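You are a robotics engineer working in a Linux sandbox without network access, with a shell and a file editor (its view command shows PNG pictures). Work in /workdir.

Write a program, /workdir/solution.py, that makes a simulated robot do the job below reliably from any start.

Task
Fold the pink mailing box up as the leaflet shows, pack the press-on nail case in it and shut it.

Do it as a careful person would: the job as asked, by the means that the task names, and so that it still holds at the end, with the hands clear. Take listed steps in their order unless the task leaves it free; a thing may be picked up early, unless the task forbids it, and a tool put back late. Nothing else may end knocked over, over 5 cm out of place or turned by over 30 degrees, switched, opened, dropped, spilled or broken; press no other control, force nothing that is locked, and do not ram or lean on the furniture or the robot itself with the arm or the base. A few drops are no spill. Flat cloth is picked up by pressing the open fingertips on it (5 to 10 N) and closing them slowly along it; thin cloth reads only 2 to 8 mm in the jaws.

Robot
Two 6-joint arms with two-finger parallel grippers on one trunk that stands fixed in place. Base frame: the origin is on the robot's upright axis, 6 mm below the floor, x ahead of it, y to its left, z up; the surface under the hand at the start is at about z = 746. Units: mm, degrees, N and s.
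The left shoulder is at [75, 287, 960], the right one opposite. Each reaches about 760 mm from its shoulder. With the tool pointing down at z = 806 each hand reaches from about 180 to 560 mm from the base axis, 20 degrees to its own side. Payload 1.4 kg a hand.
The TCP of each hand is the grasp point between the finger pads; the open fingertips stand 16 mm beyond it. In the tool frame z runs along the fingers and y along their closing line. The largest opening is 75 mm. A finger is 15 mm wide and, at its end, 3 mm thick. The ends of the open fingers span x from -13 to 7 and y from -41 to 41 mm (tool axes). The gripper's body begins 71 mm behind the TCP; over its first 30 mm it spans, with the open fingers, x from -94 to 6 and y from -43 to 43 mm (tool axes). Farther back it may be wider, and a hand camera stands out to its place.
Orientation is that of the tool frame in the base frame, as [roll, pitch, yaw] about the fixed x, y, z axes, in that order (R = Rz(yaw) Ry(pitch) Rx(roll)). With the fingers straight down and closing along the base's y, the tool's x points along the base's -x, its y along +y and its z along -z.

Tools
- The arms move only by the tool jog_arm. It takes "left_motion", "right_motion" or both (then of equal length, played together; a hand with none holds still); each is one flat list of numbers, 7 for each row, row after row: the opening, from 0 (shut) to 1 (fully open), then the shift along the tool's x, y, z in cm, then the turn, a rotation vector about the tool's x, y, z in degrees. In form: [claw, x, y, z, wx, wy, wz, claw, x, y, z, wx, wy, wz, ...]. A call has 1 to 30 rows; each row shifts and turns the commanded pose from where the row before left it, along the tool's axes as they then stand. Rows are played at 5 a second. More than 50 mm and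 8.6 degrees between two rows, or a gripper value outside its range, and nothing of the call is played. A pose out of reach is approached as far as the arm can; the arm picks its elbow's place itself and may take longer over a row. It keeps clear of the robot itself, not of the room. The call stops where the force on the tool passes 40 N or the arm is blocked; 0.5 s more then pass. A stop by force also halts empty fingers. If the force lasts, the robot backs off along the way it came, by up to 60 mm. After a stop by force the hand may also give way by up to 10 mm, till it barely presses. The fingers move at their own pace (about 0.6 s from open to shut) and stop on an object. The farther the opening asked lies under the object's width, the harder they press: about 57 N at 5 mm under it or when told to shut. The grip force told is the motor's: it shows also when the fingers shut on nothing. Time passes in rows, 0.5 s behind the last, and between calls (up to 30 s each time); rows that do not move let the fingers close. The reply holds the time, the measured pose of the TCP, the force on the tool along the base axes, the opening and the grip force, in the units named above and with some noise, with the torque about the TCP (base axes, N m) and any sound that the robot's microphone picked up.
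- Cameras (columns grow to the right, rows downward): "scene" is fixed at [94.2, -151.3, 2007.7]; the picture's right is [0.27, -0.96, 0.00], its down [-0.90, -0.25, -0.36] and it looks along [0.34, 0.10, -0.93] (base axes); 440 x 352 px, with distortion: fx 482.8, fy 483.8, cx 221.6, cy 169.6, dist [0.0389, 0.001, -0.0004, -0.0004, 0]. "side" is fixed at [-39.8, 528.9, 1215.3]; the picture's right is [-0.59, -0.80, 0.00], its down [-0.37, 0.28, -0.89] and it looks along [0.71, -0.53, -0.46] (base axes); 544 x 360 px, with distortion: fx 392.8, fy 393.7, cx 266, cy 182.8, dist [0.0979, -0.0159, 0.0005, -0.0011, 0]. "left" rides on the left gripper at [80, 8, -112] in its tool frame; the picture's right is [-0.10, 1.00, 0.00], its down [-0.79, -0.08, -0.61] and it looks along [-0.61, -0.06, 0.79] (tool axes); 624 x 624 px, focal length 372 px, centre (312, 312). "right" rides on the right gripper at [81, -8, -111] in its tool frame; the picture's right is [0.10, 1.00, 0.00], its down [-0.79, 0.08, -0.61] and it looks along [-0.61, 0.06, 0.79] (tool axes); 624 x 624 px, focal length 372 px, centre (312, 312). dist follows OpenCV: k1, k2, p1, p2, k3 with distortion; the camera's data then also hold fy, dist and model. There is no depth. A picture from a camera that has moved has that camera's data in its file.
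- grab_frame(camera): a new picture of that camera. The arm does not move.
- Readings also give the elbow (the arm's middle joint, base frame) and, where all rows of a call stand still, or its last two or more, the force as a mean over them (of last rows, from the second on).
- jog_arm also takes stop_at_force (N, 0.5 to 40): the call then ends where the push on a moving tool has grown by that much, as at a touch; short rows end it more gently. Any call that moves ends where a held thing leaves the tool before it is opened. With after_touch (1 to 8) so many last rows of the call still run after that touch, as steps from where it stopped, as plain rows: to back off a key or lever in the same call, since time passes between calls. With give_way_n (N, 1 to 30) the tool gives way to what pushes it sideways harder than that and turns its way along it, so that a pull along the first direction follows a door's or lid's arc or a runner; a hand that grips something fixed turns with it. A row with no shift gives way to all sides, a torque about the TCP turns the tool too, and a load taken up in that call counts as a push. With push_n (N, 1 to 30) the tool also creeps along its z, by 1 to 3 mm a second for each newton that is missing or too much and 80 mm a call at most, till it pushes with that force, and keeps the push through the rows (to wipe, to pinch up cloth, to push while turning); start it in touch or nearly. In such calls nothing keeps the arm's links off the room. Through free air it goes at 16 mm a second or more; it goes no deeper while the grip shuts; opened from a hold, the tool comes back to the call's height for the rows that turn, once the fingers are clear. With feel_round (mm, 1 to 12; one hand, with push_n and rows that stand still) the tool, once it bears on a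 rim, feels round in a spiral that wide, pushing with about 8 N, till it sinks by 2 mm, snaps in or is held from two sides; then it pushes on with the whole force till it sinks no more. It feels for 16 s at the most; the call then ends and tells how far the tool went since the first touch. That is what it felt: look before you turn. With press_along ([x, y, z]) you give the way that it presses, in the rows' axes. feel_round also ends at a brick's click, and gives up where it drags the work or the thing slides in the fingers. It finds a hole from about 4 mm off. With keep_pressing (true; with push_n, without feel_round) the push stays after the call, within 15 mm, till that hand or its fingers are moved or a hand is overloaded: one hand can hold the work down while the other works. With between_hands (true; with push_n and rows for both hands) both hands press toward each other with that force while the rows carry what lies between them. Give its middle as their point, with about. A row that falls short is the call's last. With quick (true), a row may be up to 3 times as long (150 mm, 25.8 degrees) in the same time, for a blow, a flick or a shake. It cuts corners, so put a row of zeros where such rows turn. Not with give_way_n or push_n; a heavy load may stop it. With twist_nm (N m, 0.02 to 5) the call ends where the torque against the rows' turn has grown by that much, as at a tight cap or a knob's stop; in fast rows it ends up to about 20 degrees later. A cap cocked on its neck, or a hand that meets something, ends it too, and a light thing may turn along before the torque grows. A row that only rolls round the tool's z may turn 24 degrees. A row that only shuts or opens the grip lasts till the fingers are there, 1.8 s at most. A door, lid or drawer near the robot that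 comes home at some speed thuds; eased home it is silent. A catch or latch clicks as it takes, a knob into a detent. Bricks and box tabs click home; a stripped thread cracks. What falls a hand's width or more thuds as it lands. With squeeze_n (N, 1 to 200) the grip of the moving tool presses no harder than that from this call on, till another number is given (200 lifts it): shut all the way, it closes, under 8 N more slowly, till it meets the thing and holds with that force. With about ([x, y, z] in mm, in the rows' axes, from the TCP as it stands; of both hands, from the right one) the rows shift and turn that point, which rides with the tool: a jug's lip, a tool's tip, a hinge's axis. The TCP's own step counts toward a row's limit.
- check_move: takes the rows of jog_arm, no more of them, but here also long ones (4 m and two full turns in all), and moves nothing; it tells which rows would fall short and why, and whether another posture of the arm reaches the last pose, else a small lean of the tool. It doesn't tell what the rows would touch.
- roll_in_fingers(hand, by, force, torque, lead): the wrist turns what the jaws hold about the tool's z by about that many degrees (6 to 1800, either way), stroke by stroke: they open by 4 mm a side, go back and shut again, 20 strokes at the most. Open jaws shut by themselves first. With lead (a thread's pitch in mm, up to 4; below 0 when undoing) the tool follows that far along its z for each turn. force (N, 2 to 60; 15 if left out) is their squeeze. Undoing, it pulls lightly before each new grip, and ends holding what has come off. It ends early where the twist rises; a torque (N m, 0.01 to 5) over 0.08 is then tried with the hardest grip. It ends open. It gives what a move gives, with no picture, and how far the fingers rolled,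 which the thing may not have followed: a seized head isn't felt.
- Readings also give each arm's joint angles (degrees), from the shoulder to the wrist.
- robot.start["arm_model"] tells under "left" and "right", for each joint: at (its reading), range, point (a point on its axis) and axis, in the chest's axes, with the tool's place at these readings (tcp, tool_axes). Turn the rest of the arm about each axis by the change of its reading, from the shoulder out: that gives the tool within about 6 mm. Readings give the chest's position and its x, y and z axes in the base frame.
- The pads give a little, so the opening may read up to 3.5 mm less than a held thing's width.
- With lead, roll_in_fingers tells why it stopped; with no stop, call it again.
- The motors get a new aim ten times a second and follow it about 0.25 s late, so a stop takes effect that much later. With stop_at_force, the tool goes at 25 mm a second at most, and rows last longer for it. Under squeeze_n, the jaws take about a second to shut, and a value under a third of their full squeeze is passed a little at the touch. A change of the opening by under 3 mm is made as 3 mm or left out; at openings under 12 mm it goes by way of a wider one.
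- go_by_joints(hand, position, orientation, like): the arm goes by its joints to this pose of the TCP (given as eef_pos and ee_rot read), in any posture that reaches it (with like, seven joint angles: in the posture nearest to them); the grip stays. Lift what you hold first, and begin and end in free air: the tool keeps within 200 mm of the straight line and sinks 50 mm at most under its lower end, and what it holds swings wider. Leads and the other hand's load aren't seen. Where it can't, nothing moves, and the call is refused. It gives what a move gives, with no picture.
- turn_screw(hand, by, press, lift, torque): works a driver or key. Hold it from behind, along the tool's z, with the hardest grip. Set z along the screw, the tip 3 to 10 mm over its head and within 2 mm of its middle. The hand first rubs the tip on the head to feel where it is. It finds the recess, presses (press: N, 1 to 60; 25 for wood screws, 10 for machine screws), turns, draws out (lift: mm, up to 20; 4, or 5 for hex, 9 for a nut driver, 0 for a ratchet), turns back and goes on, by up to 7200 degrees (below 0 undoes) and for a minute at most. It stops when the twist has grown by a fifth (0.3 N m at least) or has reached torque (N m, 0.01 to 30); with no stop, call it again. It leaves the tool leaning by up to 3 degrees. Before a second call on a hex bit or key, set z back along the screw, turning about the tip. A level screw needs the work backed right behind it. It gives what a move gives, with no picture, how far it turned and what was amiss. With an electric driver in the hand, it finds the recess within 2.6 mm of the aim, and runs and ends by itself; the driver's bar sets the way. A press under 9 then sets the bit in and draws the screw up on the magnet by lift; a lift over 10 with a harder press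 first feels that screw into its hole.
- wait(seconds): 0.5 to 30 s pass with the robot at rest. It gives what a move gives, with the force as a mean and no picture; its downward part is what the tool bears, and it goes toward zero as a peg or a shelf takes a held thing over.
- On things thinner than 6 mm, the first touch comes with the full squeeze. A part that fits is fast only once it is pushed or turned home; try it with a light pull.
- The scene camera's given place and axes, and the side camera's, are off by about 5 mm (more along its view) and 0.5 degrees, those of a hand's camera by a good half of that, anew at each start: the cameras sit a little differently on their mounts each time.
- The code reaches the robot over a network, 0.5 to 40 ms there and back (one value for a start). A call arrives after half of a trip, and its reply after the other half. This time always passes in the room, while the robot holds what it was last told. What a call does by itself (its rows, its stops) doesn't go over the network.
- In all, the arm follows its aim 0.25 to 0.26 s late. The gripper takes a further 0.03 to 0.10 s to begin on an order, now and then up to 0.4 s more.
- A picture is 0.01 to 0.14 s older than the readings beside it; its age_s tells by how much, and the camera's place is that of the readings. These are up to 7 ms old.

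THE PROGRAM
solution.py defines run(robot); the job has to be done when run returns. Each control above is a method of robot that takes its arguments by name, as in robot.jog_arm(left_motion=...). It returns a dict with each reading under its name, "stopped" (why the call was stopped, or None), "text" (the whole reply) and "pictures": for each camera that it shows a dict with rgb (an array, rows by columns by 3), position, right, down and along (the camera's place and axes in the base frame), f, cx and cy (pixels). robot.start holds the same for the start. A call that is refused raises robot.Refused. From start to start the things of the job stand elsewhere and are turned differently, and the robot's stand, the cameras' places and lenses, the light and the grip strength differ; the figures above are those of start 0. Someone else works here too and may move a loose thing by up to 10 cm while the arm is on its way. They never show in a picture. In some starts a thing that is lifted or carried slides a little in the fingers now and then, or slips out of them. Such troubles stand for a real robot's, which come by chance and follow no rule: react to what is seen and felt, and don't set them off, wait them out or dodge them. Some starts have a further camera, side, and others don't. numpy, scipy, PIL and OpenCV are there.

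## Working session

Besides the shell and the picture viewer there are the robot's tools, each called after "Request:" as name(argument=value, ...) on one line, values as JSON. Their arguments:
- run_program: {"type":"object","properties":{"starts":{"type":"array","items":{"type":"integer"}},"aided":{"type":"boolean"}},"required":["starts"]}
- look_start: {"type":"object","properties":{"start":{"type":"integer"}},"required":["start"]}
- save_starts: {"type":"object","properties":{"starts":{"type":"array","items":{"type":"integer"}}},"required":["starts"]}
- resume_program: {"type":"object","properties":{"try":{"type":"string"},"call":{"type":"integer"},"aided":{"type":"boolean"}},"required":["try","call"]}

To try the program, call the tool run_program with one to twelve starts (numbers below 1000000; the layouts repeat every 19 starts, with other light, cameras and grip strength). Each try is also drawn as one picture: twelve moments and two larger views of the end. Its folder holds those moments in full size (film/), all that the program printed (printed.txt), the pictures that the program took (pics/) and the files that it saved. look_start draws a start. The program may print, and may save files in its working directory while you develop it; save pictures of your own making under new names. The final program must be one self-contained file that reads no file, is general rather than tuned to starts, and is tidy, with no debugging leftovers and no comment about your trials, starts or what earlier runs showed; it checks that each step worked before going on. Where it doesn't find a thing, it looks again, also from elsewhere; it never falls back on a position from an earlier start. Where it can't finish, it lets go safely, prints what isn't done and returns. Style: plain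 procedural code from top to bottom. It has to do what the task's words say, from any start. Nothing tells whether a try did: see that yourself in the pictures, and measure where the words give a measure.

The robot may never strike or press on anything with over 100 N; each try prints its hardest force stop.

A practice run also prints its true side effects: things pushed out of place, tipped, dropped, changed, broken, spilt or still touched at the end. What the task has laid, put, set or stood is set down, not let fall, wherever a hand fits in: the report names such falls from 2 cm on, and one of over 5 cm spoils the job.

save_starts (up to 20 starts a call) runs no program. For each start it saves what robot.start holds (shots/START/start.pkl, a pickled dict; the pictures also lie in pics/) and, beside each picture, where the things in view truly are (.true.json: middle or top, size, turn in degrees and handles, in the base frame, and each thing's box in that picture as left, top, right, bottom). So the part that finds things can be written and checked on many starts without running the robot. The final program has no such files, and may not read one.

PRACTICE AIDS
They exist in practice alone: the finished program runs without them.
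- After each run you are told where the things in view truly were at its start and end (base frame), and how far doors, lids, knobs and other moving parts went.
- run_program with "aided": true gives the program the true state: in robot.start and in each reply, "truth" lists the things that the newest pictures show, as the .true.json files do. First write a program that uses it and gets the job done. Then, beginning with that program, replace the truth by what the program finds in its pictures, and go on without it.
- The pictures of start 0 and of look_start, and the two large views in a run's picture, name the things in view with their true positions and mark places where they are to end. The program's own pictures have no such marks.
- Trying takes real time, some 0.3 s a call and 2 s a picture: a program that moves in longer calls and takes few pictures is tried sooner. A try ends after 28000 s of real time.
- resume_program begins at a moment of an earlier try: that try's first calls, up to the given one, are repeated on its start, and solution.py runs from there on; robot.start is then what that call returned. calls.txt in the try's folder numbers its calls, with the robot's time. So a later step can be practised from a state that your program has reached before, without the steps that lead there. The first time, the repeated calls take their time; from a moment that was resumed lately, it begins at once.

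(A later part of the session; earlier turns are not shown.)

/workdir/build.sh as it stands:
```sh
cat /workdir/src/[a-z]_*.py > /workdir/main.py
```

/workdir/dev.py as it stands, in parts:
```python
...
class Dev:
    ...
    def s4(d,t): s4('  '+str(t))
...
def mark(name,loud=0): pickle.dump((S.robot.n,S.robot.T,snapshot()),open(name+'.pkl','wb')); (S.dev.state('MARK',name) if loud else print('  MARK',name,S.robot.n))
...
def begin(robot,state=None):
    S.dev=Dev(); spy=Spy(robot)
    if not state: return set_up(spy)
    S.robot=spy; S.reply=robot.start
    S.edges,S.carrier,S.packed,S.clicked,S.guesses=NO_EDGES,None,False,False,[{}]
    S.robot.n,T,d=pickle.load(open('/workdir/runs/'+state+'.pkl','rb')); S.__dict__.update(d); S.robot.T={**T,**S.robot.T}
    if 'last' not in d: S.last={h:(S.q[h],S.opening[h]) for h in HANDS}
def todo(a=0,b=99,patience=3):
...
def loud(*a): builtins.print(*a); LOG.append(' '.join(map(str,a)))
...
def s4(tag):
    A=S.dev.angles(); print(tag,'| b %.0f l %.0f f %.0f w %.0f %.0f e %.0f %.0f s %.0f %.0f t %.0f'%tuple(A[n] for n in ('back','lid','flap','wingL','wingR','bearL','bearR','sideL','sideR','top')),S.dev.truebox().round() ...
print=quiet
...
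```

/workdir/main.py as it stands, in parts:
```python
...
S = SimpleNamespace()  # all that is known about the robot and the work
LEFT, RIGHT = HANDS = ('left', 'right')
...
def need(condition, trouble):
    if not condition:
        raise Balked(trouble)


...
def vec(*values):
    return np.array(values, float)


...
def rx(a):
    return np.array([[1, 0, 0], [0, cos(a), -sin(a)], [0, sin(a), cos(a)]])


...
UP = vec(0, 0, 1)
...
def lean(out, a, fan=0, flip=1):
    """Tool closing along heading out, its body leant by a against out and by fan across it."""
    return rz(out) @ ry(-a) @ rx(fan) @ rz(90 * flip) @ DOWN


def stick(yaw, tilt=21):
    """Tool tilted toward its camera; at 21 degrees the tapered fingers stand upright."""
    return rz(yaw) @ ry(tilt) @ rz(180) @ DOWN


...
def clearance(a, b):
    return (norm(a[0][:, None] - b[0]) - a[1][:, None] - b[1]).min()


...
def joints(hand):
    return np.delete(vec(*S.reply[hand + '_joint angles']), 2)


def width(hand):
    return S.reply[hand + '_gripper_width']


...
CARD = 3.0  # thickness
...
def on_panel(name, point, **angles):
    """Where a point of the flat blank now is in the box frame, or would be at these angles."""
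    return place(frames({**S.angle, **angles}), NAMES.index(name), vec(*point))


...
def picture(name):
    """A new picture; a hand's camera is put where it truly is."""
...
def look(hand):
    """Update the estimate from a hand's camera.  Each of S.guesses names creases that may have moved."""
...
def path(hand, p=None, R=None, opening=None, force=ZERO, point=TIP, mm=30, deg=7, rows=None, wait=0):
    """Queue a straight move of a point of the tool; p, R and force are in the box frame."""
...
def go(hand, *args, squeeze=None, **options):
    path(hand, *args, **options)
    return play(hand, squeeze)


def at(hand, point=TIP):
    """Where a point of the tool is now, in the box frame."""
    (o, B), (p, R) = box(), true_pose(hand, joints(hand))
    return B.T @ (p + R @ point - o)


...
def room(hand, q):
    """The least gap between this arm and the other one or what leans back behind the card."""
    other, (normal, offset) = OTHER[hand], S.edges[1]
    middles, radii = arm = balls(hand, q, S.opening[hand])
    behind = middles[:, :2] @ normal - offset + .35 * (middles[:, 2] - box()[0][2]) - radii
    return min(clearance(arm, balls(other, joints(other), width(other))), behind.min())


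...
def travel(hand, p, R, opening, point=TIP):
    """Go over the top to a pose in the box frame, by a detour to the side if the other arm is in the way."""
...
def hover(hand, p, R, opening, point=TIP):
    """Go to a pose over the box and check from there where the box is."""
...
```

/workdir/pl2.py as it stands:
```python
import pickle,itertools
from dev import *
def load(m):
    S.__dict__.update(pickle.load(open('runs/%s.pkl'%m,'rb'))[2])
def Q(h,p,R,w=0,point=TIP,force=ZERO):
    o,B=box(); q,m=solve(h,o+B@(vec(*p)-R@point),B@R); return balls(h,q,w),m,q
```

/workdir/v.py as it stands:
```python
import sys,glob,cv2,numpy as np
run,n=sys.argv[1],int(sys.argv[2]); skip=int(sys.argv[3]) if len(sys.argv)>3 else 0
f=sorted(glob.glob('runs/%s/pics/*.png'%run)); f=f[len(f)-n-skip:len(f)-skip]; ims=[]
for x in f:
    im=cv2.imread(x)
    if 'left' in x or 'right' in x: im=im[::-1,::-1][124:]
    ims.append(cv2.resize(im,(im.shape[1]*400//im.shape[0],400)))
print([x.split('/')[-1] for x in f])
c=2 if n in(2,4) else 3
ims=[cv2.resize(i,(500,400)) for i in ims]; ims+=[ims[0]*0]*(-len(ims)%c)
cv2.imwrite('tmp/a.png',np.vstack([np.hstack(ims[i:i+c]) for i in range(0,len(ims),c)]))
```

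Request:
resume_program(try="069_start9", call=469, aided=true)

```text
start 9: the program ran to its end; ended at 923 s after 22 calls; force stops 0; side effects: nail case on the floor; nail case was dropped, not set down; picture: runs/070_start9/film.png
truly, at the start (base frame, mm): pink mailing box middle [426.0, -8.0, 732.0], turned 30.0 degrees; press-on nail case middle [610.0, -260.0, 741.0], turned 13.0 degrees; pink mailing box inside top [425.0, -6.0, 733.0], turned 30.0 degrees; pink mailing box lid middle [337.0, 145.0, 732.0], turned to 0.0 degrees (shut 90.0, open 0.0); pink mailing box back wall middle [380.0, 71.0, 732.0], turned to -0.0 degrees (shut 90.0, open 0.0); pink mailing box left lid wing middle [251.0, 98.0, 732.0], turned to 0.0 degrees (shut 90.0, open 0.0); pink mailing box left back ear middle [287.0, 16.0, 732.0], turned to 0.0 degrees (shut 90.0, open 0.0); pink mailing box lid flap middle [297.0, 215.0, 732.0], turned to 0.0 degrees (shut 90.0, open 0.0); pink mailing box left side middle [332.0, -62.0, 732.0], turned to 0.0 degrees (shut 90.0, open 0.0); pink mailing box right lid wing middle [421.0, 196.0, 732.0], turned to 0.0 degrees (shut 90.0, open 0.0); pink mailing box right back ear middle [474.0, 124.0, 732.0], turned to 0.0 degrees (shut 90.0, open 0.0); pink mailing box right side middle [519.0, 47.0, 732.0], turned to 0.0 degrees (shut 90.0, open 0.0); pink mailing box front wall middle [471.0, -86.0, 732.0], turned to -0.0 degrees (shut 90.0, open 0.0); pink mailing box left front ear middle [379.0, -142.0, 732.0], turned to -0.0 degrees (shut 90.0, open 0.0); pink mailing box wall top middle [484.0, -108.0, 732.0], turned to -0.0 degrees (shut 90.0, open 0.0); pink mailing box right front ear middle [566.0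, -34.0, 732.0], turned to -0.0 degrees (shut 90.0, open 0.0)
truly, at the end (base frame, mm): pink mailing box middle [558.0, -193.0, 732.0], turned 13.0 degrees; pink mailing box inside top [558.0, -192.0, 733.0], turned 13.0 degrees; pink mailing box left back ear middle [484.0, -145.0, 752.0], turned to 94.0 degrees (shut 90.0, open 0.0); pink mailing box left lid wing middle [439.0, -37.0, 748.0], turned to 95.6 degrees (shut 90.0, open 0.0); pink mailing box left side middle [475.0, -213.0, 753.0], turned to 91.7 degrees (shut 90.0, open 0.0); pink mailing box lid flap middle [504.0, 39.0, 749.0], turned to 94.9 degrees (shut 90.0, open 0.0); pink mailing box back wall middle [537.0, -105.0, 732.0], turned to -0.0 degrees (shut 90.0, open 0.0); pink mailing box lid middle [518.0, -22.0, 732.0], turned to 0.0 degrees (shut 90.0, open 0.0); pink mailing box right back ear middle [604.0, -116.0, 754.0], turned to 92.6 degrees (shut 90.0, open 0.0); pink mailing box wall top middle [573.0, -257.0, 775.0], turned to 83.5 degrees (shut 90.0, open 0.0); pink mailing box inner wall middle [572.0, -254.0, 754.0], turned to 95.5 degrees (shut 90.0, open 0.0); pink mailing box right lid wing middle [595.0, -1.0, 748.0], turned to 97.0 degrees (shut 90.0, open 0.0); pink mailing box right side middle [643.0, -173.0, 753.0], turned to 88.8 degrees (shut 90.0, open 0.0); leaflet middle [699.0, 236.0, 863.0], turned -58.0 degrees
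truly, parts that move: pink mailing box lid turns from 90 (shut) to 0 (open) degrees: 0 at the start, -0.2 to 0 on the way, 0 at the end; pink mailing box back wall turns from 90 (shut) to 0 (open) degrees: -0 at the start, -0.6 to -0 on the way, -0 at the end; pink mailing box left lid wing turns from 90 (shut) to 0 (open) degrees: 0 at the start, 0 to 102.7 on the way, 95.6 at the end; pink mailing box left back ear turns from 90 (shut) to 0 (open) degrees: 0 at the start, 0 to 94.3 on the way, 94 at the end; pink mailing box lid flap turns from 90 (shut) to 0 (open) degrees: 0 at the start, 0 to 95.2 on the way, 94.9 at the end; pink mailing box left side turns from 90 (shut) to 0 (open) degrees: 0 at the start, 0 to 91.8 on the way, 91.7 at the end; pink mailing box right lid wing turns from 90 (shut) to 0 (open) degrees: 0 at the start, 0 to 97.1 on the way, 97 at the end; pink mailing box right back ear turns from 90 (shut) to 0 (open) degrees: 0 at the start, 0 to 93 on the way, 92.6 at the end
start | b -0 l 0 f 95 w 102 97 e 94 93 s 92 89 t 84 [ 558. -193.  730.   13.]
out | b -0 l 0 f 95 w 96 97 e 94 93 s 92 89 t 84 [ 558. -193.  730.   13.]
135 [ 0.  0. -1.] r101 | b -0 l 0 f 95 w 96 97 e 94 93 s 92 89 t 84 [ 558. -193.  730.   13.]
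140 [-1.  1. -2.] r96 | b -0 l 0 f 95 w 96 97 e 94 93 s 92 89 t 84 [ 558. -193.  730.   13.]
145 [ 1.  1. -1.] r90 | b -0 l 0 f 95 w 96 97 e 94 93 s 92 89 t 84 [ 558. -193.  730.   13.]
150 [-0.  1. -1.] r86 | b -0 l 0 f 95 w 96 97 e 94 93 s 92 89 t 84 [ 558. -193.  730.   13.]
155 [-0.  2. -2.] r81 | b -0 l 0 f 95 w 96 97 e 94 93 s 92 89 t 84 [ 558. -193.  730.   13.]
160 [-2.  1. -2.] r71 | b -0 l 0 f 95 w 96 97 e 94 93 s 92 89 t 84 [ 558. -193.  730.   13.]
165 [-1.  2. -2.] r64 | b -0 l 0 f 95 w 96 97 e 94 93 s 92 89 t 84 [ 558. -193.  730.   13.]
170 [ 1.  1. -1.] r54 | b -0 l 0 f 95 w 96 97 e 94 93 s 92 89 t 84 [ 558. -193.  730.   13.]
175 [ 0.  1. -1.] r48 | b -0 l 0 f 95 w 96 97 e 94 93 s 92 89 t 84 [ 558. -193.  730.   13.]
180 [-2.  4. -3.] r45 | b -0 l 0 f 95 w 96 97 e 94 93 s 92 89 t 84 [ 558. -193.  730.   13.]
185 [-2.  3. -3.] r42 | b -0 l 0 f 95 w 96 97 e 94 93 s 92 89 t 84 [ 558. -193.  730.   13.]
F4 [ -6. -18.  29.] | b -0 l 0 f 95 w 96 97 e 94 93 s 92 89 t 84 [ 558. -193.  730.   13.]
F8 [-18.   7.   8.] | b -0 l 0 f 95 w 96 97 e 94 93 s 92 89 t 84 [ 558. -193.  730.   13.]
F12 [-21.  16.  -0.] | b -0 l 0 f 95 w 96 97 e 94 93 s 92 89 t 84 [ 558. -193.  730.   13.]
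eased | b -0 l 0 f 95 w 96 97 e 94 93 s 92 89 t 84 [ 558. -193.  730.   13.]
off | b -0 l 0 f 95 w 96 97 e 94 93 s 92 89 t 84 [ 558. -193.  730.   13.]
later | b -0 l 0 f 95 w 96 97 e 94 93 s 92 89 t 84 [ 558. -193.  730.   13.]
```

```bash
cd /workdir && cat > src/h_lid.py <<'EOF'


# ---------------------------------------------------------------- the lid

def lift_lid():
    """Lift the lid by a wing till a finger fits under it."""
    def grip(a):
        return on_panel('wingR', (100, 185, CARD / 2), back=a, lid=a / 6, wingR=92), stick(90, 28 - a)

    p, R = grip(S.angle['back'])
    hover(LEFT, p + 55 * UP, R, 44)
    path(LEFT, p, mm=14)
    go(LEFT, opening=0, wait=2, squeeze=15)
    for a in np.linspace(S.angle['back'], 56, 14):
        path(LEFT, *grip(a), rows=1)
    go(LEFT, wait=1)
    S.dev.s4('lifted')  #dev
    go(LEFT, opening=44, wait=2, squeeze=30)
    go(LEFT, at(LEFT) + 50 * UP, R)
    S.guesses = [dict(back=a, lid=0) for a in (0, 12, 24)]
    need(look(LEFT), 'the box is not where it was')
    S.dev.s4('let go')  #dev
EOF
sh build.sh; cat > solution.py <<'EOF'
import sys; sys.path.insert(0,'/workdir')
from dev import *
@guard
def run(robot):
    begin(robot,'067_start9/s13'); todo(14); S.dev.verbose=1
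    R=lean(-90,-35,10,1); p=vec(0,-8,25)
    hover(RIGHT,p+55*UP,R,0); path(RIGHT,p+UP,mm=12,wait=1); go(RIGHT,p,force=-14*UP,rows=3)
    lift_lid(); mark('lifted')
    def pose(t): return on_panel('lid',(0,np.interp(t,(15,45),(228,212)),-4),back=min(t,90),lid=max(0,t-90)), lean(90,np.interp(t,(60,170),(-48,-15)),-10,-1)
    S.height=150
    travel(LEFT,vec(0,280,45),pose(0)[1],0)
    path(LEFT,vec(0,255,22)); go(LEFT,vec(0,228,14),mm=15); s4('under'); mark('under')
    for t in range(15,131,5): path(LEFT,*pose(t),rows=1)
    go(LEFT,wait=1); s4('130'); mark('t130')
    path(RIGHT,vec(0,-8,28),rows=2); path(RIGHT,vec(0,-45,62),mm=12); go(RIGHT,vec(0,-130,90),opening=75); s4('out')
    mark('out')
    for t in range(135,186,5):
        go(LEFT,*pose(t),rows=2); s4('%d %s r%.0f'%(t,(at(LEFT)-pose(t)[0]).round(),room(LEFT,joints(LEFT))))
        if t in (160,175): picture('right')
    mark('t185')
    for f in (4,8,12):
        go(LEFT,at(LEFT),force=-f*UP,rows=3,wait=2); s4('F%d %s'%(f,at(LEFT).round()))
    picture('right')
    go(LEFT,at(LEFT),rows=3); s4('eased'); go(LEFT,at(LEFT)+60*UP,mm=8); s4('off'); go(LEFT,wait=10); s4('later');picture('right')
EOF
```

```text
(no output)
```

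Request:
resume_program(try="067_start9", call=414, aided=true)

```text
start 9: the program ran to its end; ended at 884 s after 51 calls; force stops 0; side effects: none; picture: runs/071_start9/film.png
truly, at the start (base frame, mm): pink mailing box middle [426.0, -8.0, 732.0], turned 30.0 degrees; press-on nail case middle [610.0, -260.0, 741.0], turned 13.0 degrees; pink mailing box inside top [425.0, -6.0, 733.0], turned 30.0 degrees; pink mailing box lid middle [337.0, 145.0, 732.0], turned to 0.0 degrees (shut 90.0, open 0.0); pink mailing box back wall middle [380.0, 71.0, 732.0], turned to -0.0 degrees (shut 90.0, open 0.0); pink mailing box left lid wing middle [251.0, 98.0, 732.0], turned to 0.0 degrees (shut 90.0, open 0.0); pink mailing box left back ear middle [287.0, 16.0, 732.0], turned to 0.0 degrees (shut 90.0, open 0.0); pink mailing box lid flap middle [297.0, 215.0, 732.0], turned to 0.0 degrees (shut 90.0, open 0.0); pink mailing box left side middle [332.0, -62.0, 732.0], turned to 0.0 degrees (shut 90.0, open 0.0); pink mailing box right lid wing middle [421.0, 196.0, 732.0], turned to 0.0 degrees (shut 90.0, open 0.0); pink mailing box right back ear middle [474.0, 124.0, 732.0], turned to 0.0 degrees (shut 90.0, open 0.0); pink mailing box right side middle [519.0, 47.0, 732.0], turned to 0.0 degrees (shut 90.0, open 0.0); pink mailing box front wall middle [471.0, -86.0, 732.0], turned to -0.0 degrees (shut 90.0, open 0.0); pink mailing box left front ear middle [379.0, -142.0, 732.0], turned to -0.0 degrees (shut 90.0, open 0.0); pink mailing box wall top middle [484.0, -108.0, 732.0], turned to -0.0 degrees (shut 90.0, open 0.0); pink mailing box right front ear middle [566.0, -34.0, 732.0], turned to -0.0 degrees (shut 90.0, open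 0.0)
truly, at the end (base frame, mm): pink mailing box middle [467.0, -223.0, 732.0], turned 14.0 degrees; press-on nail case middle [464.0, -212.0, 744.0], turned 12.0 degrees; pink mailing box inside top [467.0, -222.0, 733.0], turned 14.0 degrees; pink mailing box lid middle [431.0, -75.0, 798.0], turned to 9.3 degrees (shut 90.0, open 0.0); pink mailing box lid flap middle [422.0, -41.0, 853.0], turned to 94.1 degrees (shut 90.0, open 0.0); pink mailing box back wall middle [446.0, -138.0, 744.0], turned to 32.9 degrees (shut 90.0, open 0.0); pink mailing box left lid wing middle [355.0, -103.0, 812.0], turned to 95.3 degrees (shut 90.0, open 0.0); pink mailing box left back ear middle [392.0, -176.0, 752.0], turned to 94.1 degrees (shut 90.0, open 0.0); pink mailing box right back ear middle [513.0, -146.0, 754.0], turned to 92.9 degrees (shut 90.0, open 0.0); pink mailing box right lid wing middle [513.0, -64.0, 812.0], turned to 89.3 degrees (shut 90.0, open 0.0); pink mailing box left side middle [384.0, -244.0, 753.0], turned to 91.7 degrees (shut 90.0, open 0.0); pink mailing box right side middle [552.0, -202.0, 753.0], turned to 88.8 degrees (shut 90.0, open 0.0); pink mailing box wall top middle [483.0, -287.0, 775.0], turned to 83.6 degrees (shut 90.0, open 0.0); pink mailing box inner wall middle [482.0, -284.0, 754.0], turned to 95.4 degrees (shut 90.0, open 0.0); pink mailing box front wall middle [484.0, -291.0, 753.0], turned to 89.4 degrees (shut 90.0, open 0.0); pink mailing box right front ear middle [541.0, -273.0, 754.0], turned to 89.5 degrees (shut 90.0, open 0.0)
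truly, parts that move: pink mailing box lid turns from 90 (shut) to 0 (open) degrees: 0 at the start, 0 to 28.2 on the way, 9.3 at the end; pink mailing box back wall turns from 90 (shut) to 0 (open) degrees: -0 at the start, -0.1 to 90.7 on the way, 32.9 at the end; pink mailing box left lid wing turns from 90 (shut) to 0 (open) degrees: 0 at the start, 0 to 95.4 on the way, 95.3 at the end; pink mailing box left back ear turns from 90 (shut) to 0 (open) degrees: 0 at the start, 0 to 94.3 on the way, 94.1 at the end; pink mailing box lid flap turns from 90 (shut) to 0 (open) degrees: 0 at the start, 0 to 95.2 on the way, 94.1 at the end; pink mailing box left side turns from 90 (shut) to 0 (open) degrees: 0 at the start, 0 to 91.8 on the way, 91.7 at the end; pink mailing box right lid wing turns from 90 (shut) to 0 (open) degrees: 0 at the start, 0 to 97.1 on the way, 89.3 at the end; pink mailing box right back ear turns from 90 (shut) to 0 (open) degrees: 0 at the start, 0 to 93 on the way, 92.9 at the end
under | b 9 l 6 f 95 w 95 89 e 94 93 s 92 89 t 84 [420.  -1. 730.   7.]
130 | b 91 l 28 f 95 w 95 89 e 94 93 s 92 89 t 84 [420.  -1. 730.   7.]
out | b 45 l 11 f 93 w 95 89 e 94 93 s 92 89 t 84 [ 450. -151.  730.   11.]
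135 [-3.  5.  0.] r109 | b 47 l 12 f 93 w 95 89 e 94 93 s 92 89 t 84 [ 450. -151.  730.   11.]
140 [-2.  4.  0.] r101 | b 50 l 12 f 93 w 95 89 e 94 93 s 92 89 t 84 [ 451. -152.  730.   11.]
145 [-1.  3.  1.] r94 | b 52 l 12 f 93 w 95 89 e 94 93 s 92 89 t 84 [ 451. -152.  730.   11.]
150 [-0.  2.  3.] r89 | b 52 l 13 f 93 w 95 89 e 94 93 s 92 89 t 84 [ 452. -158.  730.   12.]
155 [-1.  1.  3.] r83 | b 47 l 12 f 93 w 95 89 e 94 93 s 92 89 t 84 [ 456. -177.  730.   12.]
160 [-0.  3.  2.] r76 | b 43 l 12 f 93 w 95 89 e 94 93 s 92 89 t 84 [ 460. -192.  730.   12.]
165 [-1.  2.  2.] r67 | b 44 l 12 f 93 w 95 89 e 94 93 s 92 89 t 84 [ 460. -194.  730.   12.]
170 [-1.  3.  2.] r59 | b 46 l 12 f 93 w 95 89 e 94 93 s 92 89 t 84 [ 460. -195.  730.   12.]
175 [1. 1. 2.] r52 | b 45 l 12 f 94 w 95 89 e 94 93 s 92 89 t 84 [ 461. -199.  730.   12.]
180 [-1.  3.  2.] r49 | b 41 l 12 f 94 w 95 89 e 94 93 s 92 89 t 84 [ 463. -210.  730.   12.]
185 [-1.  3.  1.] r46 | b 36 l 11 f 94 w 95 89 e 94 93 s 92 89 t 84 [ 466. -221.  730.   12.]
F4 [ -7. -18.  34.] | b 34 l 10 f 94 w 95 89 e 94 93 s 92 89 t 84 [ 467. -223.  730.   13.]
F8 [-20.   3.  15.] | b 33 l 9 f 94 w 95 89 e 94 93 s 92 89 t 84 [ 467. -223.  730.   14.]
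F12 [-28.  17.   1.] | b 33 l 9 f 94 w 95 89 e 94 93 s 92 89 t 84 [ 467. -223.  730.   14.]
eased | b 33 l 9 f 94 w 95 89 e 94 93 s 92 89 t 84 [ 467. -223.  730.   14.]
off | b 33 l 9 f 94 w 95 89 e 94 93 s 92 89 t 84 [ 467. -223.  730.   14.]
later | b 33 l 9 f 94 w 95 89 e 94 93 s 92 89 t 84 [ 467. -223.  730.   14.]
```

```bash
cd /workdir && head -14 runs/071_start9/dev.txt | cut -c1-170; cat > t11.py <<'EOF'
from pl2 import *
load('071_start9/t130')
S.x[BOX][[0,1,3]]=410,0,15
def pose(t,x=0,fan=-10,end=-15): return on_panel('lid',(x,212,-4),back=min(t,90),lid=max(0,t-90)), lean(90,np.interp(t,(60,170),(-48,end)),fan,-1)
for name,R,w in [('leanY%d f%d'%(a,f),lean(-90,a,f,1),0) for a in (-35,-45) for f in (0,15)]+[('stick%d'%t,stick(-90,t),50) for t in (42,50,55)]+[('cam%d'%t,stick(90,t),50) for t in (-30,-40)]:
    b,m,q=Q(RIGHT,(0,-75,36),R,w)
    loud(name,'m%.0f'%m,q.round(),'low %.0f'%(b[0][:,2]-b[1]-box()[0][2]).min(),[('%.0f/%.0f'%(clearance(b,Q(LEFT,*pose(t,end=-25))[0]),Q(LEFT,*pose(t,end=-25))[1])) for t in (15,60,100,140,160,180)])
EOF
python3 t11.py
```

```text
  drew l 4/4 [-85.7   0.   18.5]  w2.7
   to [410.   0.  15.] #421 [410.   5. 730.  16.] est [ 1. -2.  2. -0.] front=89(90) top=84(90) inner=95(90) flap=95(95) sideL=92(93) fearL=90(90) bearL=94(94) wingL=95(9
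  case r 1.00 [-5.8  6.8  1. ] [-1.  -2.6  1. ]
  MARK s14 430
  done packing the case #430 [410.   5. 730.  16.] est [ 1. -2.  2. -0.] front=89(90) top=84(90) inner=95(90) flap=95(95) sideL=92(93) fearL=90(90) bearL=94(94) wingL=95(
  look 432 r 0.92 324 [ 0.9  3.5 -1.  -0.1  0.2  0.2]
  look 435 l 0.95 266 [-0.6 -2.5 -0.2  0.1  0.  -0.2]
  unreachable 436 l -2
  unreachable 436 l -19
  unreachable 436 l -22
  lifted | b 27 l 28 f 95 w 95 90 e 94 93 s 92 89 t 84 [420.  -1. 730.   7.]
  look 440 l 0.76 136 [10.3 -7.8  0.4 -0.   0.1 -8.2]
  let go | b 9 l 6 f 95 w 95 89 e 94 93 s 92 89 t 84 [420.  -1. 730.   7.]
  MARK lifted 440
leanY-35 f0 m39 [17. 55. 78. 47. 53.  5.] low 39 ['285/14', '227/19', '138/28', '78/34', '61/37', '36/38']
leanY-35 f15 m48 [ 17.  42. 103.  16.  55.  15.] low 37 ['284/14', '226/19', '138/28', '78/34', '61/37', '36/38']
leanY-45 f0 m38 [14. 58. 77. 47. 43.  1.] low 39 ['286/14', '237/19', '156/28', '94/34', '66/37', '46/38']
leanY-45 f15 m43 [ 13.  45. 104.  13.  45.  15.] low 37 ['286/14', '237/19', '155/28', '94/34', '67/37', '46/38']
stick42 m36 [ 19.  45.  94.  39.  46. -82.] low 34 ['288/14', '212/19', '124/28', '72/34', '35/37', '19/38']
stick50 m32 [ 16.  47.  94.  39.  38. -86.] low 28 ['289/14', '229/19', '141/28', '86/34', '50/37', '35/38']
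stick55 m29 [ 14.  49.  93.  40.  33. -89.] low 14 ['289/14', '240/19', '151/28', '96/34', '60/37', '45/38']
cam-30 m27 [14. 49. 93. 39. 58. 91.] low 39 ['284/14', '211/19', '120/28', '43/34', '28/37', '38/38']
cam-40 m31 [11. 53. 92. 39. 48. 87.] low 30 ['286/14', '236/19', '148/28', '74/34', '54/37', '48/38']
```

```bash
cd /workdir && cat > solution.py <<'EOF'
import sys; sys.path.insert(0,'/workdir')
from dev import *
@guard
def run(robot):
    begin(robot,'071_start9/s14'); S.dev.verbose=1
    def pose(t): return on_panel('lid',(0,np.interp(t,(15,45),(226,212)),-4),back=min(t,90),lid=max(0,t-90)), lean(90,np.interp(t,(60,170),(-48,-25)),-10,-1)
    hover(LEFT,vec(0,285,70),pose(0)[1],0)
    R=lean(-90,0,21,1); p=vec(0,-65.5,18); pivot=vec(0,-70,0)
    hover(RIGHT,p+60*UP,R,44); path(RIGHT,p,mm=14); go(RIGHT,opening=0,wait=2,squeeze=25); s4('pinched %.1f'%width(RIGHT))
    go(RIGHT,pivot+rx(13)@(p-pivot),rx(13)@R,force=-2*UP,rows=5,wait=2); s4('tipped'); print('lid',S.robot.T['lid']['centre'])
    picture('left')
    path(LEFT,vec(0,262,22)); go(LEFT,vec(0,226,13),mm=15,wait=1); s4('under')
    go(RIGHT,p,R,force=-8*UP,rows=4); s4('level')
    for t in range(15,111,5): path(LEFT,*pose(t),rows=1)
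    go(LEFT,wait=1); s4('110 r%.0f'%room(LEFT,joints(LEFT)))
    for t in range(100,29,-10): path(LEFT,*pose(t),rows=1)
    go(LEFT,wait=1); s4('back')
    go(RIGHT,p,opening=44,wait=3); go(RIGHT,p+[0,0,55],mm=20); s4('free')
    S.guesses=[dict(back=a,lid=0) for a in (25,40)]
    hover(RIGHT,vec(0,-90,75),stick(90,-40),75); go(RIGHT,vec(0,-85,36)); go(RIGHT,vec(0,-76,33)); s4('stop')
    mark('stop')
    for t in range(40,131,10):
        go(LEFT,*pose(t),rows=2); s4('  %d'%t)
    s4('130'); picture('right'); mark('t130')
    for t in range(140,186,5):
        go(LEFT,*pose(t),rows=2); s4('%d %s'%(t,(at(LEFT)-pose(t)[0]).round()))
        if t in (160,175): picture('right')
    mark('t185')
    for f in (5,12):
        go(LEFT,at(LEFT),force=-f*UP,rows=3,wait=2); s4('F%d %s'%(f,at(LEFT).round()))
    picture('right')
    go(LEFT,at(LEFT),rows=3); go(LEFT,at(LEFT)+60*UP,mm=8); s4('off'); go(LEFT,wait=10); s4('later');picture('right')
EOF
```

```text
(no output)
```

Request:
resume_program(try="071_start9", call=430, aided=true)

```text
start 9: the program ran to its end; ended at 886 s after 47 calls; force stops 0; side effects: nail box front is still touched; nail box lid is still touched; picture: runs/072_start9/film.png
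truly, at the start (base frame, mm): pink mailing box middle [426.0, -8.0, 732.0], turned 30.0 degrees; press-on nail case middle [610.0, -260.0, 741.0], turned 13.0 degrees; pink mailing box inside top [425.0, -6.0, 733.0], turned 30.0 degrees; pink mailing box lid middle [337.0, 145.0, 732.0], turned to 0.0 degrees (shut 90.0, open 0.0); pink mailing box back wall middle [380.0, 71.0, 732.0], turned to -0.0 degrees (shut 90.0, open 0.0); pink mailing box left lid wing middle [251.0, 98.0, 732.0], turned to 0.0 degrees (shut 90.0, open 0.0); pink mailing box left back ear middle [287.0, 16.0, 732.0], turned to 0.0 degrees (shut 90.0, open 0.0); pink mailing box lid flap middle [297.0, 215.0, 732.0], turned to 0.0 degrees (shut 90.0, open 0.0); pink mailing box left side middle [332.0, -62.0, 732.0], turned to 0.0 degrees (shut 90.0, open 0.0); pink mailing box right lid wing middle [421.0, 196.0, 732.0], turned to 0.0 degrees (shut 90.0, open 0.0); pink mailing box right back ear middle [474.0, 124.0, 732.0], turned to 0.0 degrees (shut 90.0, open 0.0); pink mailing box right side middle [519.0, 47.0, 732.0], turned to 0.0 degrees (shut 90.0, open 0.0); pink mailing box front wall middle [471.0, -86.0, 732.0], turned to -0.0 degrees (shut 90.0, open 0.0); pink mailing box left front ear middle [379.0, -142.0, 732.0], turned to -0.0 degrees (shut 90.0, open 0.0); pink mailing box wall top middle [484.0, -108.0, 732.0], turned to -0.0 degrees (shut 90.0, open 0.0); pink mailing box right front ear middle [566.0, -34.0, 732.0], turned to -0.0 degrees (shut 90.0, open 0.0)
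truly, at the end (base frame, mm): pink mailing box middle [413.0, -7.0, 732.0], turned 16.0 degrees; press-on nail case middle [414.0, -12.0, 744.0], turned 15.0 degrees; pink mailing box inside top [412.0, -6.0, 733.0], turned 16.0 degrees; pink mailing box wall top middle [431.0, -71.0, 775.0], turned to 81.1 degrees (shut 90.0, open 0.0); pink mailing box front wall middle [432.0, -74.0, 753.0], turned to 89.4 degrees (shut 90.0, open 0.0); pink mailing box inner wall middle [430.0, -67.0, 755.0], turned to 97.8 degrees (shut 90.0, open 0.0); pink mailing box lid flap middle [419.0, -31.0, 851.0], turned to 87.7 degrees (shut 90.0, open 0.0); pink mailing box right front ear middle [488.0, -55.0, 754.0], turned to 89.5 degrees (shut 90.0, open 0.0); pink mailing box lid middle [403.0, 25.0, 818.0], turned to 59.8 degrees (shut 90.0, open 0.0); pink mailing box right lid wing middle [484.0, 34.0, 809.0], turned to 97.0 degrees (shut 90.0, open 0.0); pink mailing box left lid wing middle [330.0, -9.0, 809.0], turned to 95.3 degrees (shut 90.0, open 0.0); pink mailing box left side middle [330.0, -31.0, 753.0], turned to 91.7 degrees (shut 90.0, open 0.0); pink mailing box right side middle [496.0, 16.0, 753.0], turned to 88.8 degrees (shut 90.0, open 0.0); pink mailing box back wall middle [392.0, 64.0, 753.0], turned to 75.7 degrees (shut 90.0, open 0.0); pink mailing box right back ear middle [455.0, 73.0, 754.0], turned to 89.2 degrees (shut 90.0, open 0.0); pink mailing box left back ear middle [336.0, 39.0, 752.0], turned to 90.6 degrees (shut 90.0, open 0.0)
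truly, parts that move: pink mailing box lid turns from 90 (shut) to 0 (open) degrees: 0 at the start, 0 to 79.2 on the way, 59.8 at the end; pink mailing box back wall turns from 90 (shut) to 0 (open) degrees: -0 at the start, -0.5 to 90.9 on the way, 75.7 at the end; pink mailing box left lid wing turns from 90 (shut) to 0 (open) degrees: 0 at the start, 0 to 95.4 on the way, 95.3 at the end; pink mailing box left back ear turns from 90 (shut) to 0 (open) degrees: 0 at the start, 0 to 96.4 on the way, 90.6 at the end; pink mailing box lid flap turns from 90 (shut) to 0 (open) degrees: 0 at the start, 0 to 95.2 on the way, 87.7 at the end; pink mailing box left side turns from 90 (shut) to 0 (open) degrees: 0 at the start, 0 to 91.8 on the way, 91.7 at the end; pink mailing box right lid wing turns from 90 (shut) to 0 (open) degrees: 0 at the start, 0 to 97.1 on the way, 97 at the end; pink mailing box right back ear turns from 90 (shut) to 0 (open) degrees: 0 at the start, 0 to 96.4 on the way, 89.2 at the end
pinched 8.8 | b -0 l 0 f 95 w 95 97 e 94 93 s 92 89 t 83 [410.   4. 730.  16.]
tipped | b -0 l 0 f 95 w 95 97 e 94 93 s 92 89 t 83 [410.  -2. 744.  16.]
lid [360.0, 164.0, 779.0]
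under | b -0 l -0 f 95 w 95 97 e 94 93 s 92 89 t 83 [410.  -2. 744.  16.]
level | b -0 l 3 f 95 w 95 97 e 94 93 s 92 89 t 83 [409.  -1. 730.  16.]
110 r73 | b 90 l 11 f 95 w 95 97 e 94 93 s 92 89 t 83 [411.  -3. 730.  15.]
back | b 90 l 2 f 95 w 95 97 e 94 93 s 92 89 t 83 [411.  -3. 730.  15.]
free | b 38 l 2 f 95 w 95 97 e 94 93 s 92 89 t 81 [411.  -3. 730.  15.]
stop | b 38 l 2 f 95 w 95 97 e 94 93 s 92 89 t 81 [411.  -3. 730.  15.]
130 | b 91 l 28 f 95 w 95 97 e 94 93 s 92 89 t 81 [410.   0. 744.  16.]
140 [ 0.  8. -0.] | b 91 l 42 f 95 w 95 97 e 94 93 s 92 89 t 81 [410.   0. 744.  16.]
145 [ 0.  8. -1.] | b 91 l 50 f 95 w 95 97 e 94 93 s 92 89 t 81 [410.   0. 744.  16.]
150 [-0.  9. -0.] | b 91 l 54 f 95 w 95 97 e 94 93 s 92 89 t 81 [410.  -2. 738.  16.]
155 [-1.  8. -1.] | b 91 l 59 f 95 w 95 97 e 94 93 s 92 89 t 81 [410.  -5. 730.  16.]
160 [-1.  6.  1.] | b 91 l 64 f 95 w 95 97 e 94 93 s 92 89 t 81 [410.  -5. 730.  16.]
165 [-1.  5.  1.] | b 91 l 70 f 95 w 95 97 e 94 93 s 92 89 t 81 [410.  -5. 730.  16.]
170 [0. 4. 5.] | b 91 l 74 f 95 w 95 97 e 94 93 s 92 89 t 81 [411.  -5. 730.  16.]
175 [ 1.  5. 13.] | b 91 l 73 f 95 w 95 97 e 94 93 s 92 89 t 81 [411.  -5. 730.  16.]
180 [ 0.  6. 20.] | b 91 l 73 f 95 w 95 97 e 94 94 s 92 89 t 81 [411.  -6. 730.  16.]
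185 [ 2.  1. 29.] | b 91 l 73 f 95 w 95 97 e 96 96 s 92 89 t 81 [414.  -9. 730.  16.]
F5 [  3. -23.  71.] | b 90 l 74 f 94 w 95 97 e 95 93 s 92 89 t 81 [413.  -7. 730.  16.]
F12 [  3. -18.  68.] | b 85 l 79 f 88 w 95 97 e 91 89 s 92 89 t 81 [413.  -7. 730.  16.]
off | b 76 l 60 f 88 w 95 97 e 91 89 s 92 89 t 81 [413.  -7. 730.  16.]
later | b 76 l 60 f 88 w 95 97 e 91 89 s 92 89 t 81 [413.  -7. 730.  16.]
```

```bash
cd /workdir && grep -E "^  [0-9]+ |MARK|SOUND|look|unre" runs/072_start9/dev.txt | cut -c1-130; python3 v.py 072_start9 6
```

```text
  look 432 l 0.99 193 [ 1.   1.1 -2.8  0.3  0.4  0.2]
  look 434 r 0.95 138 [ 1.7 -1.1 -0.7 -0.1  0.1  0. ]
  look 445 r 0.92 143 [ 3.  -6.7 -0.5 -0.   0.  -0.7]
  MARK stop 447
  40 | b 39 l 2 f 95 w 95 97 e 94 93 s 92 89 t 81 [412.  -3. 730.  15.]
  50 | b 48 l 2 f 95 w 95 97 e 94 93 s 92 89 t 81 [412.  -3. 730.  15.]
  60 | b 56 l 3 f 95 w 95 97 e 94 93 s 92 89 t 81 [412.  -4. 730.  16.]
  70 | b 64 l 4 f 95 w 95 97 e 94 93 s 92 89 t 81 [412.  -4. 730.  16.]
  80 | b 72 l 6 f 95 w 95 97 e 94 93 s 92 89 t 81 [411.  -5. 730.  16.]
  90 | b 81 l 7 f 95 w 95 97 e 94 93 s 92 89 t 81 [411.  -5. 730.  16.]
  100 | b 87 l 8 f 95 w 95 97 e 94 93 s 92 89 t 81 [411.  -5. 730.  16.]
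  110 | b 91 l 11 f 95 w 95 97 e 94 93 s 92 89 t 81 [411.  -3. 734.  16.]
  120 | b 91 l 15 f 95 w 95 97 e 94 93 s 92 89 t 81 [410.   1. 744.  16.]
  130 | b 91 l 28 f 95 w 95 97 e 94 93 s 92 89 t 81 [410.   0. 744.  16.]
  MARK t130 458
  MARK t185 470
['502_right.png', '516_right.png', '522_right.png', '526_right.png', '531_right.png', '535_right.png']
```

View /workdir/tmp/a.png

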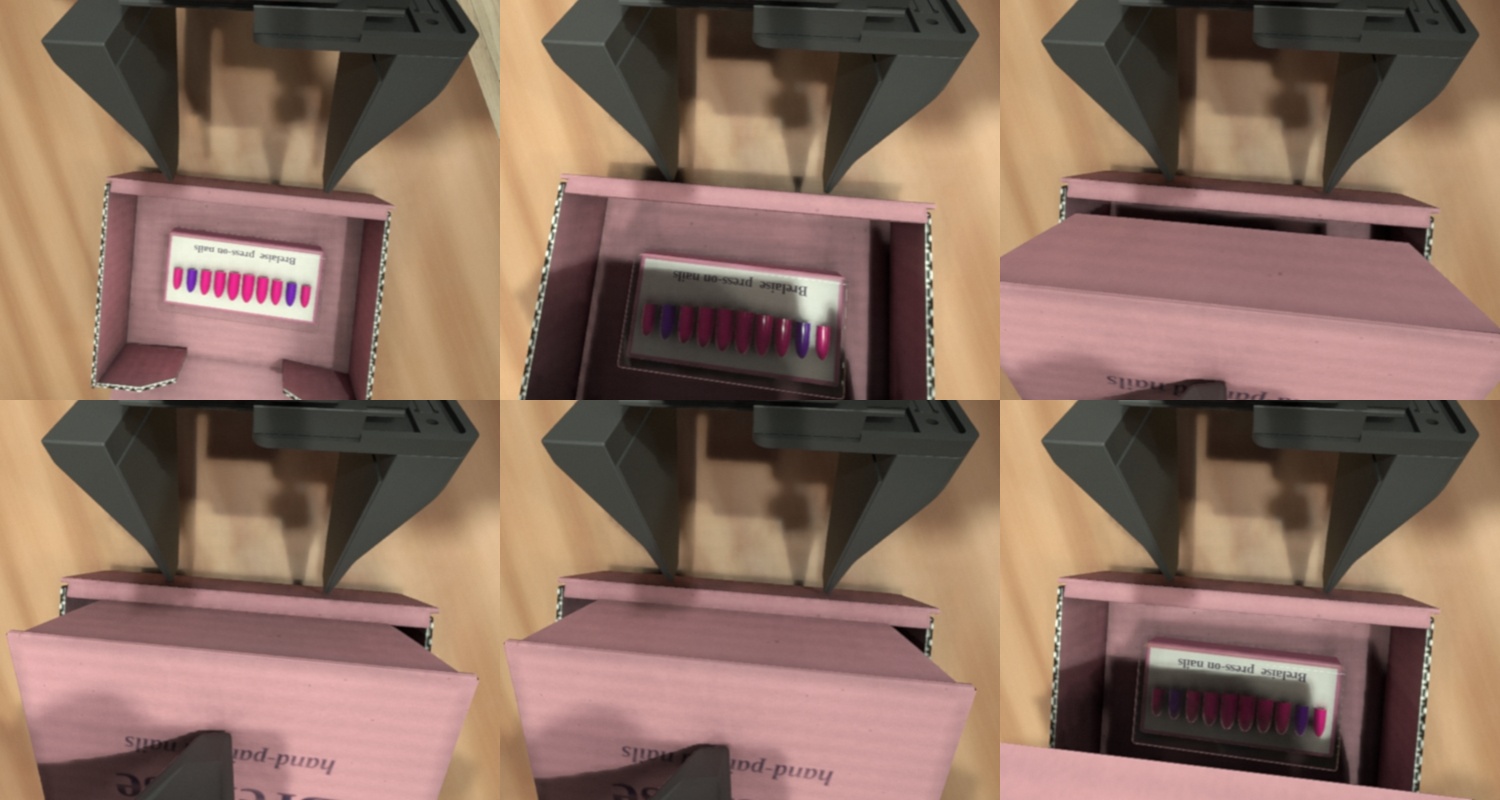

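```bash
cd /workdir && cat > solution.py <<'EOF'
import sys; sys.path.insert(0,'/workdir')
from dev import *
@guard
def run(robot):
    begin(robot,'072_start9/stop'); S.dev.verbose=1
    def pose(t):
        b=np.interp(t,(30,85,125,150,180),(30,76,78,86,90))
        return on_panel('lid',(0,212,-1),back=b,lid=t-b), lean(90,np.interp(t,(60,170),(-48,-25)),-10,-1)
    go(RIGHT,vec(0,-90,45))
    R=lean(-90,-30,10,1)
    hover(RIGHT,vec(0,-70,85),R,30); go(RIGHT,vec(0,-66,42),mm=15); go(RIGHT,vec(0,-65,39),opening=14,wait=3); s4('guide %.1f %s'%(width(RIGHT),at(RIGHT).round()))
    mark('guide')
    for t in range(40,141,10):
        go(LEFT,*pose(t),rows=2); s4('  %d'%t)
    s4('140'); mark('t140')
    for t in range(145,176,5):
        go(LEFT,*pose(t),force=-(t-140)/8*UP,rows=2); s4('%d %s'%(t,(at(LEFT)-pose(t)[0]).round()))
        if t in (165,175): picture('right')
    mark('t175')
    go(RIGHT,vec(0,-75,56),mm=6); go(RIGHT,vec(0,-100,75),opening=75); s4('out'); picture('right')
    for f in (6,12):
        go(LEFT,at(LEFT),force=-f*UP,rows=3,wait=2); s4('F%d %s'%(f,at(LEFT).round()))
    picture('right'); mark('down')
    go(LEFT,at(LEFT),rows=3); go(LEFT,at(LEFT)+90*UP,mm=8); s4('off'); go(LEFT,wait=10); s4('later');picture('right'); picture('left')
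EOF
```

```text
(no output)
```

Request:
resume_program(try="072_start9", call=447, aided=true)

```text
start 9: the program ran to its end; ended at 900 s after 40 calls; force stops 0; side effects: nail box lid is still touched; picture: runs/073_start9/film.png
truly, at the start (base frame, mm): pink mailing box middle [426.0, -8.0, 732.0], turned 30.0 degrees; press-on nail case middle [610.0, -260.0, 741.0], turned 13.0 degrees; pink mailing box inside top [425.0, -6.0, 733.0], turned 30.0 degrees; pink mailing box lid middle [337.0, 145.0, 732.0], turned to 0.0 degrees (shut 90.0, open 0.0); pink mailing box back wall middle [380.0, 71.0, 732.0], turned to -0.0 degrees (shut 90.0, open 0.0); pink mailing box left lid wing middle [251.0, 98.0, 732.0], turned to 0.0 degrees (shut 90.0, open 0.0); pink mailing box left back ear middle [287.0, 16.0, 732.0], turned to 0.0 degrees (shut 90.0, open 0.0); pink mailing box lid flap middle [297.0, 215.0, 732.0], turned to 0.0 degrees (shut 90.0, open 0.0); pink mailing box left side middle [332.0, -62.0, 732.0], turned to 0.0 degrees (shut 90.0, open 0.0); pink mailing box right lid wing middle [421.0, 196.0, 732.0], turned to 0.0 degrees (shut 90.0, open 0.0); pink mailing box right back ear middle [474.0, 124.0, 732.0], turned to 0.0 degrees (shut 90.0, open 0.0); pink mailing box right side middle [519.0, 47.0, 732.0], turned to 0.0 degrees (shut 90.0, open 0.0); pink mailing box front wall middle [471.0, -86.0, 732.0], turned to -0.0 degrees (shut 90.0, open 0.0); pink mailing box left front ear middle [379.0, -142.0, 732.0], turned to -0.0 degrees (shut 90.0, open 0.0); pink mailing box wall top middle [484.0, -108.0, 732.0], turned to -0.0 degrees (shut 90.0, open 0.0); pink mailing box right front ear middle [566.0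, -34.0, 732.0], turned to -0.0 degrees (shut 90.0, open 0.0)
truly, at the end (base frame, mm): pink mailing box middle [415.0, -14.0, 732.0], turned 14.0 degrees; press-on nail case middle [415.0, -17.0, 744.0], turned 13.0 degrees; pink mailing box inside top [414.0, -13.0, 733.0], turned 14.0 degrees; pink mailing box lid flap middle [419.0, -33.0, 852.0], turned to 95.0 degrees (shut 90.0, open 0.0); pink mailing box wall top middle [431.0, -78.0, 775.0], turned to 81.1 degrees (shut 90.0, open 0.0); pink mailing box lid middle [406.0, 21.0, 819.0], turned to 60.7 degrees (shut 90.0, open 0.0); pink mailing box front wall middle [431.0, -82.0, 753.0], turned to 89.4 degrees (shut 90.0, open 0.0); pink mailing box inner wall middle [430.0, -75.0, 755.0], turned to 97.8 degrees (shut 90.0, open 0.0); pink mailing box right front ear middle [488.0, -64.0, 753.0], turned to 89.5 degrees (shut 90.0, open 0.0); pink mailing box left lid wing middle [331.0, -11.0, 810.0], turned to 95.3 degrees (shut 90.0, open 0.0); pink mailing box right lid wing middle [487.0, 27.0, 810.0], turned to 97.0 degrees (shut 90.0, open 0.0); pink mailing box back wall middle [397.0, 59.0, 753.0], turned to 73.7 degrees (shut 90.0, open 0.0); pink mailing box left side middle [331.0, -35.0, 753.0], turned to 91.7 degrees (shut 90.0, open 0.0); pink mailing box right side middle [499.0, 6.0, 753.0], turned to 89.6 degrees (shut 90.0, open 0.0); pink mailing box left back ear middle [339.0, 34.0, 752.0], turned to 91.1 degrees (shut 90.0, open 0.0); pink mailing box right back ear middle [459.0, 65.0, 753.0], turned to 88.3 degrees (shut 90.0, open 0.0)
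truly, parts that move: pink mailing box lid turns from 90 (shut) to 0 (open) degrees: 0 at the start, 0 to 92.4 on the way, 60.7 at the end; pink mailing box back wall turns from 90 (shut) to 0 (open) degrees: -0 at the start, -0.5 to 90.8 on the way, 73.7 at the end; pink mailing box left lid wing turns from 90 (shut) to 0 (open) degrees: 0 at the start, 0 to 95.4 on the way, 95.3 at the end; pink mailing box left back ear turns from 90 (shut) to 0 (open) degrees: 0 at the start, 0 to 94.3 on the way, 91.1 at the end; pink mailing box lid flap turns from 90 (shut) to 0 (open) degrees: 0 at the start, 0 to 113.3 on the way, 95 at the end; pink mailing box left side turns from 90 (shut) to 0 (open) degrees: 0 at the start, 0 to 91.8 on the way, 91.7 at the end; pink mailing box right lid wing turns from 90 (shut) to 0 (open) degrees: 0 at the start, 0 to 97 on the way, 97 at the end; pink mailing box right back ear turns from 90 (shut) to 0 (open) degrees: 0 at the start, 0 to 93.5 on the way, 88.3 at the end
guide 14.0 [ -2. -64.  37.] | b 37 l 2 f 95 w 95 97 e 94 93 s 92 89 t 81 [412.  -3. 730.  16.]
140 | b 91 l 42 f 95 w 95 97 e 94 93 s 92 89 t 81 [414.  -2. 744.  14.]
145 [-0.  9. -1.] | b 91 l 49 f 95 w 95 97 e 94 93 s 92 89 t 81 [413.  -2. 744.  14.]
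150 [-2. 12. -6.] | b 91 l 56 f 95 w 95 97 e 94 93 s 92 89 t 81 [413.  -5. 736.  15.]
155 [-2. 13. -8.] | b 91 l 62 f 95 w 95 97 e 94 93 s 92 89 t 81 [413.  -6. 732.  15.]
160 [-2. 15. -7.] | b 91 l 68 f 95 w 95 97 e 94 93 s 92 89 t 81 [414.  -7. 730.  15.]
165 [-3. 17. -1.] | b 91 l 69 f 97 w 95 97 e 94 94 s 92 89 t 81 [414.  -7. 730.  15.]
170 [-2. 16. -8.] | b 91 l 82 f 110 w 95 97 e 94 94 s 92 89 t 81 [414.  -7. 730.  15.]
175 [-2. 17. -4.] | b 91 l 85 f 113 w 95 97 e 94 94 s 92 89 t 81 [414.  -7. 730.  15.]
out | b 91 l 91 f 95 w 95 97 e 94 94 s 92 89 t 81 [414. -12. 730.  14.]
F6 [ -1. -16.  42.] | b 91 l 92 f 95 w 95 97 e 94 93 s 92 90 t 81 [414. -12. 730.  14.]
F12 [ -1. -15.  41.] | b 91 l 92 f 95 w 95 97 e 94 93 s 92 90 t 81 [414. -12. 730.  14.]
off | b 74 l 61 f 95 w 95 97 e 91 88 s 92 90 t 81 [415. -14. 730.  14.]
later | b 74 l 61 f 95 w 95 97 e 91 88 s 92 90 t 81 [415. -14. 730.  14.]
```

```bash
cd /workdir && grep -E "^  [0-9]+ |MARK|SOUND|look|unre" runs/073_start9/dev.txt | cut -c1-110; python3 v.py 073_start9 6; python3 - <<'EOF'
import pickle
L=pickle.load(open('runs/073_start9/log.pkl','rb'))
r=L[-4]
for t in r['truth']:
    if any(k in t['name'] for k in('lid','inner','inside')) or t['name']=='pink mailing box': print(t)
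print(r['text'][:300])
EOF
grep -h SOUND runs/06*/dev.txt | head
```

```text
  look 450 r 0.90 162 [-2.7  0.7 -0.2 -0.   0.2  0.2]
  MARK guide 452
  40 | b 40 l 2 f 95 w 95 97 e 94 93 s 92 89 t 81 [412.  -3. 730.  15.]
  50 | b 47 l 2 f 95 w 95 97 e 94 93 s 92 89 t 81 [412.  -3. 730.  16.]
  60 | b 56 l 3 f 95 w 95 97 e 94 93 s 92 89 t 81 [412.  -3. 730.  16.]
  70 | b 63 l 4 f 95 w 95 97 e 94 93 s 92 89 t 81 [412.  -3. 730.  16.]
  80 | b 71 l 6 f 95 w 95 97 e 94 93 s 92 89 t 81 [412.  -3. 730.  15.]
  90 | b 79 l 6 f 95 w 95 97 e 94 93 s 92 89 t 81 [412.  -4. 730.  15.]
  100 | b 85 l 7 f 95 w 95 97 e 94 93 s 92 89 t 81 [412.  -4. 730.  15.]
  110 | b 91 l 9 f 95 w 95 97 e 94 93 s 92 89 t 81 [412.  -4. 730.  15.]
  120 | b 91 l 12 f 95 w 95 97 e 94 93 s 92 89 t 81 [413.  -2. 742.  14.]
  130 | b 91 l 25 f 95 w 95 97 e 94 93 s 92 89 t 81 [413.  -2. 744.  14.]
  140 | b 91 l 42 f 95 w 95 97 e 94 93 s 92 89 t 81 [414.  -2. 744.  14.]
  MARK t140 463
  MARK t175 472
  MARK down 482
['529_right.png', '532_right.png', '539_right.png', '542_right.png', '546_right.png', '547_left.png']
{'name': 'pink mailing box', 'centre': [414.0, -12.0, 732.0], 'size': [173.0, 138.0, 3.0], 'yaw': 14.0, 'tilt': 0, 'foot_top_z': [730.0, 733.0]}
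{'name': 'pink mailing box inside', 'top': [414.0, -11.0, 733.0], 'size': [146.0, 101.0], 'yaw': 14.0}
{'name': 'pink mailing box lid', 'centre': [413.0, -8.0, 771.0], 'moves': 'turns', 'axis': [0.97, 0.24, 0.0], 'pivot': [398.0, 54.0, 775.0], 'now': 92.4, 'shut_open': [90.0, 0.0]}
{'name': 'pink mailing box lid flap', 'centre': [428.0, -68.0, 751.0], 'handles': [[427.0, -66.0, 741.0]], 'moves': 'turns', 'axis': [0.97, 0.24, 0.0], 'pivot': [428.0, -70.0, 768.0], 'now': 95.1, 'shut_open': [90.0, 0.0]}
{'name': 'pink mailing box inner wall', 'centre': [429.0, -73.0, 755.0], 'handles': [[429.0, -72.0, 742.0]], 'moves': 'turns', 'axis': [-0.97, -0.24, 0.0], 'pivot': [429.0, -73.0, 776.0], 'now': 97.8, 'shut_open': [90.0, 0.0]}
{'name': 'pink mailing box left lid wing', 'centre': [336.0, -29.0, 755.0], 'handles': [[339.0, -37.0, 744.0]], 'moves': 'turns', 'axis': [0.24, -0.97, -0.05], 'pivot': [334.0, -27.0, 771.0], 'now': 95.3, 'shut_open': [90.0, 0.0]}
{'name': 'pink mailing box right lid wing', 'centre': [492.0, 9.0, 755.0], 'handles': [[492.0, 0.0, 744.0]], 'moves': 'turns', 'axis': [-0.24, 0.97, 0.05], 'pivot': [493.0, 11.0, 771.0], 'now': 97.0, 'shut_open': [90.0, 0.0]}
time_s: 893.0
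left_eef_pos: [410.8, -7.6, 784.2]
left_ee_rot: [-155.4, 9.8, -163.7]
left_wrist_force: [0.9, 0.6, 12.9]
left_mean force: [0.37, -0.12, 12.41]
left_torque: [-0.04, -0.01, 0.04]
left_gripper_width: 0.0
left_gripper_force: 24.0
left_joint angles: [34.1, 40.0, 0.0, 101.4, 13.4, 81.6, 50.2
  SOUND 252 heard click, click
  SOUND 252 heard click, click
```

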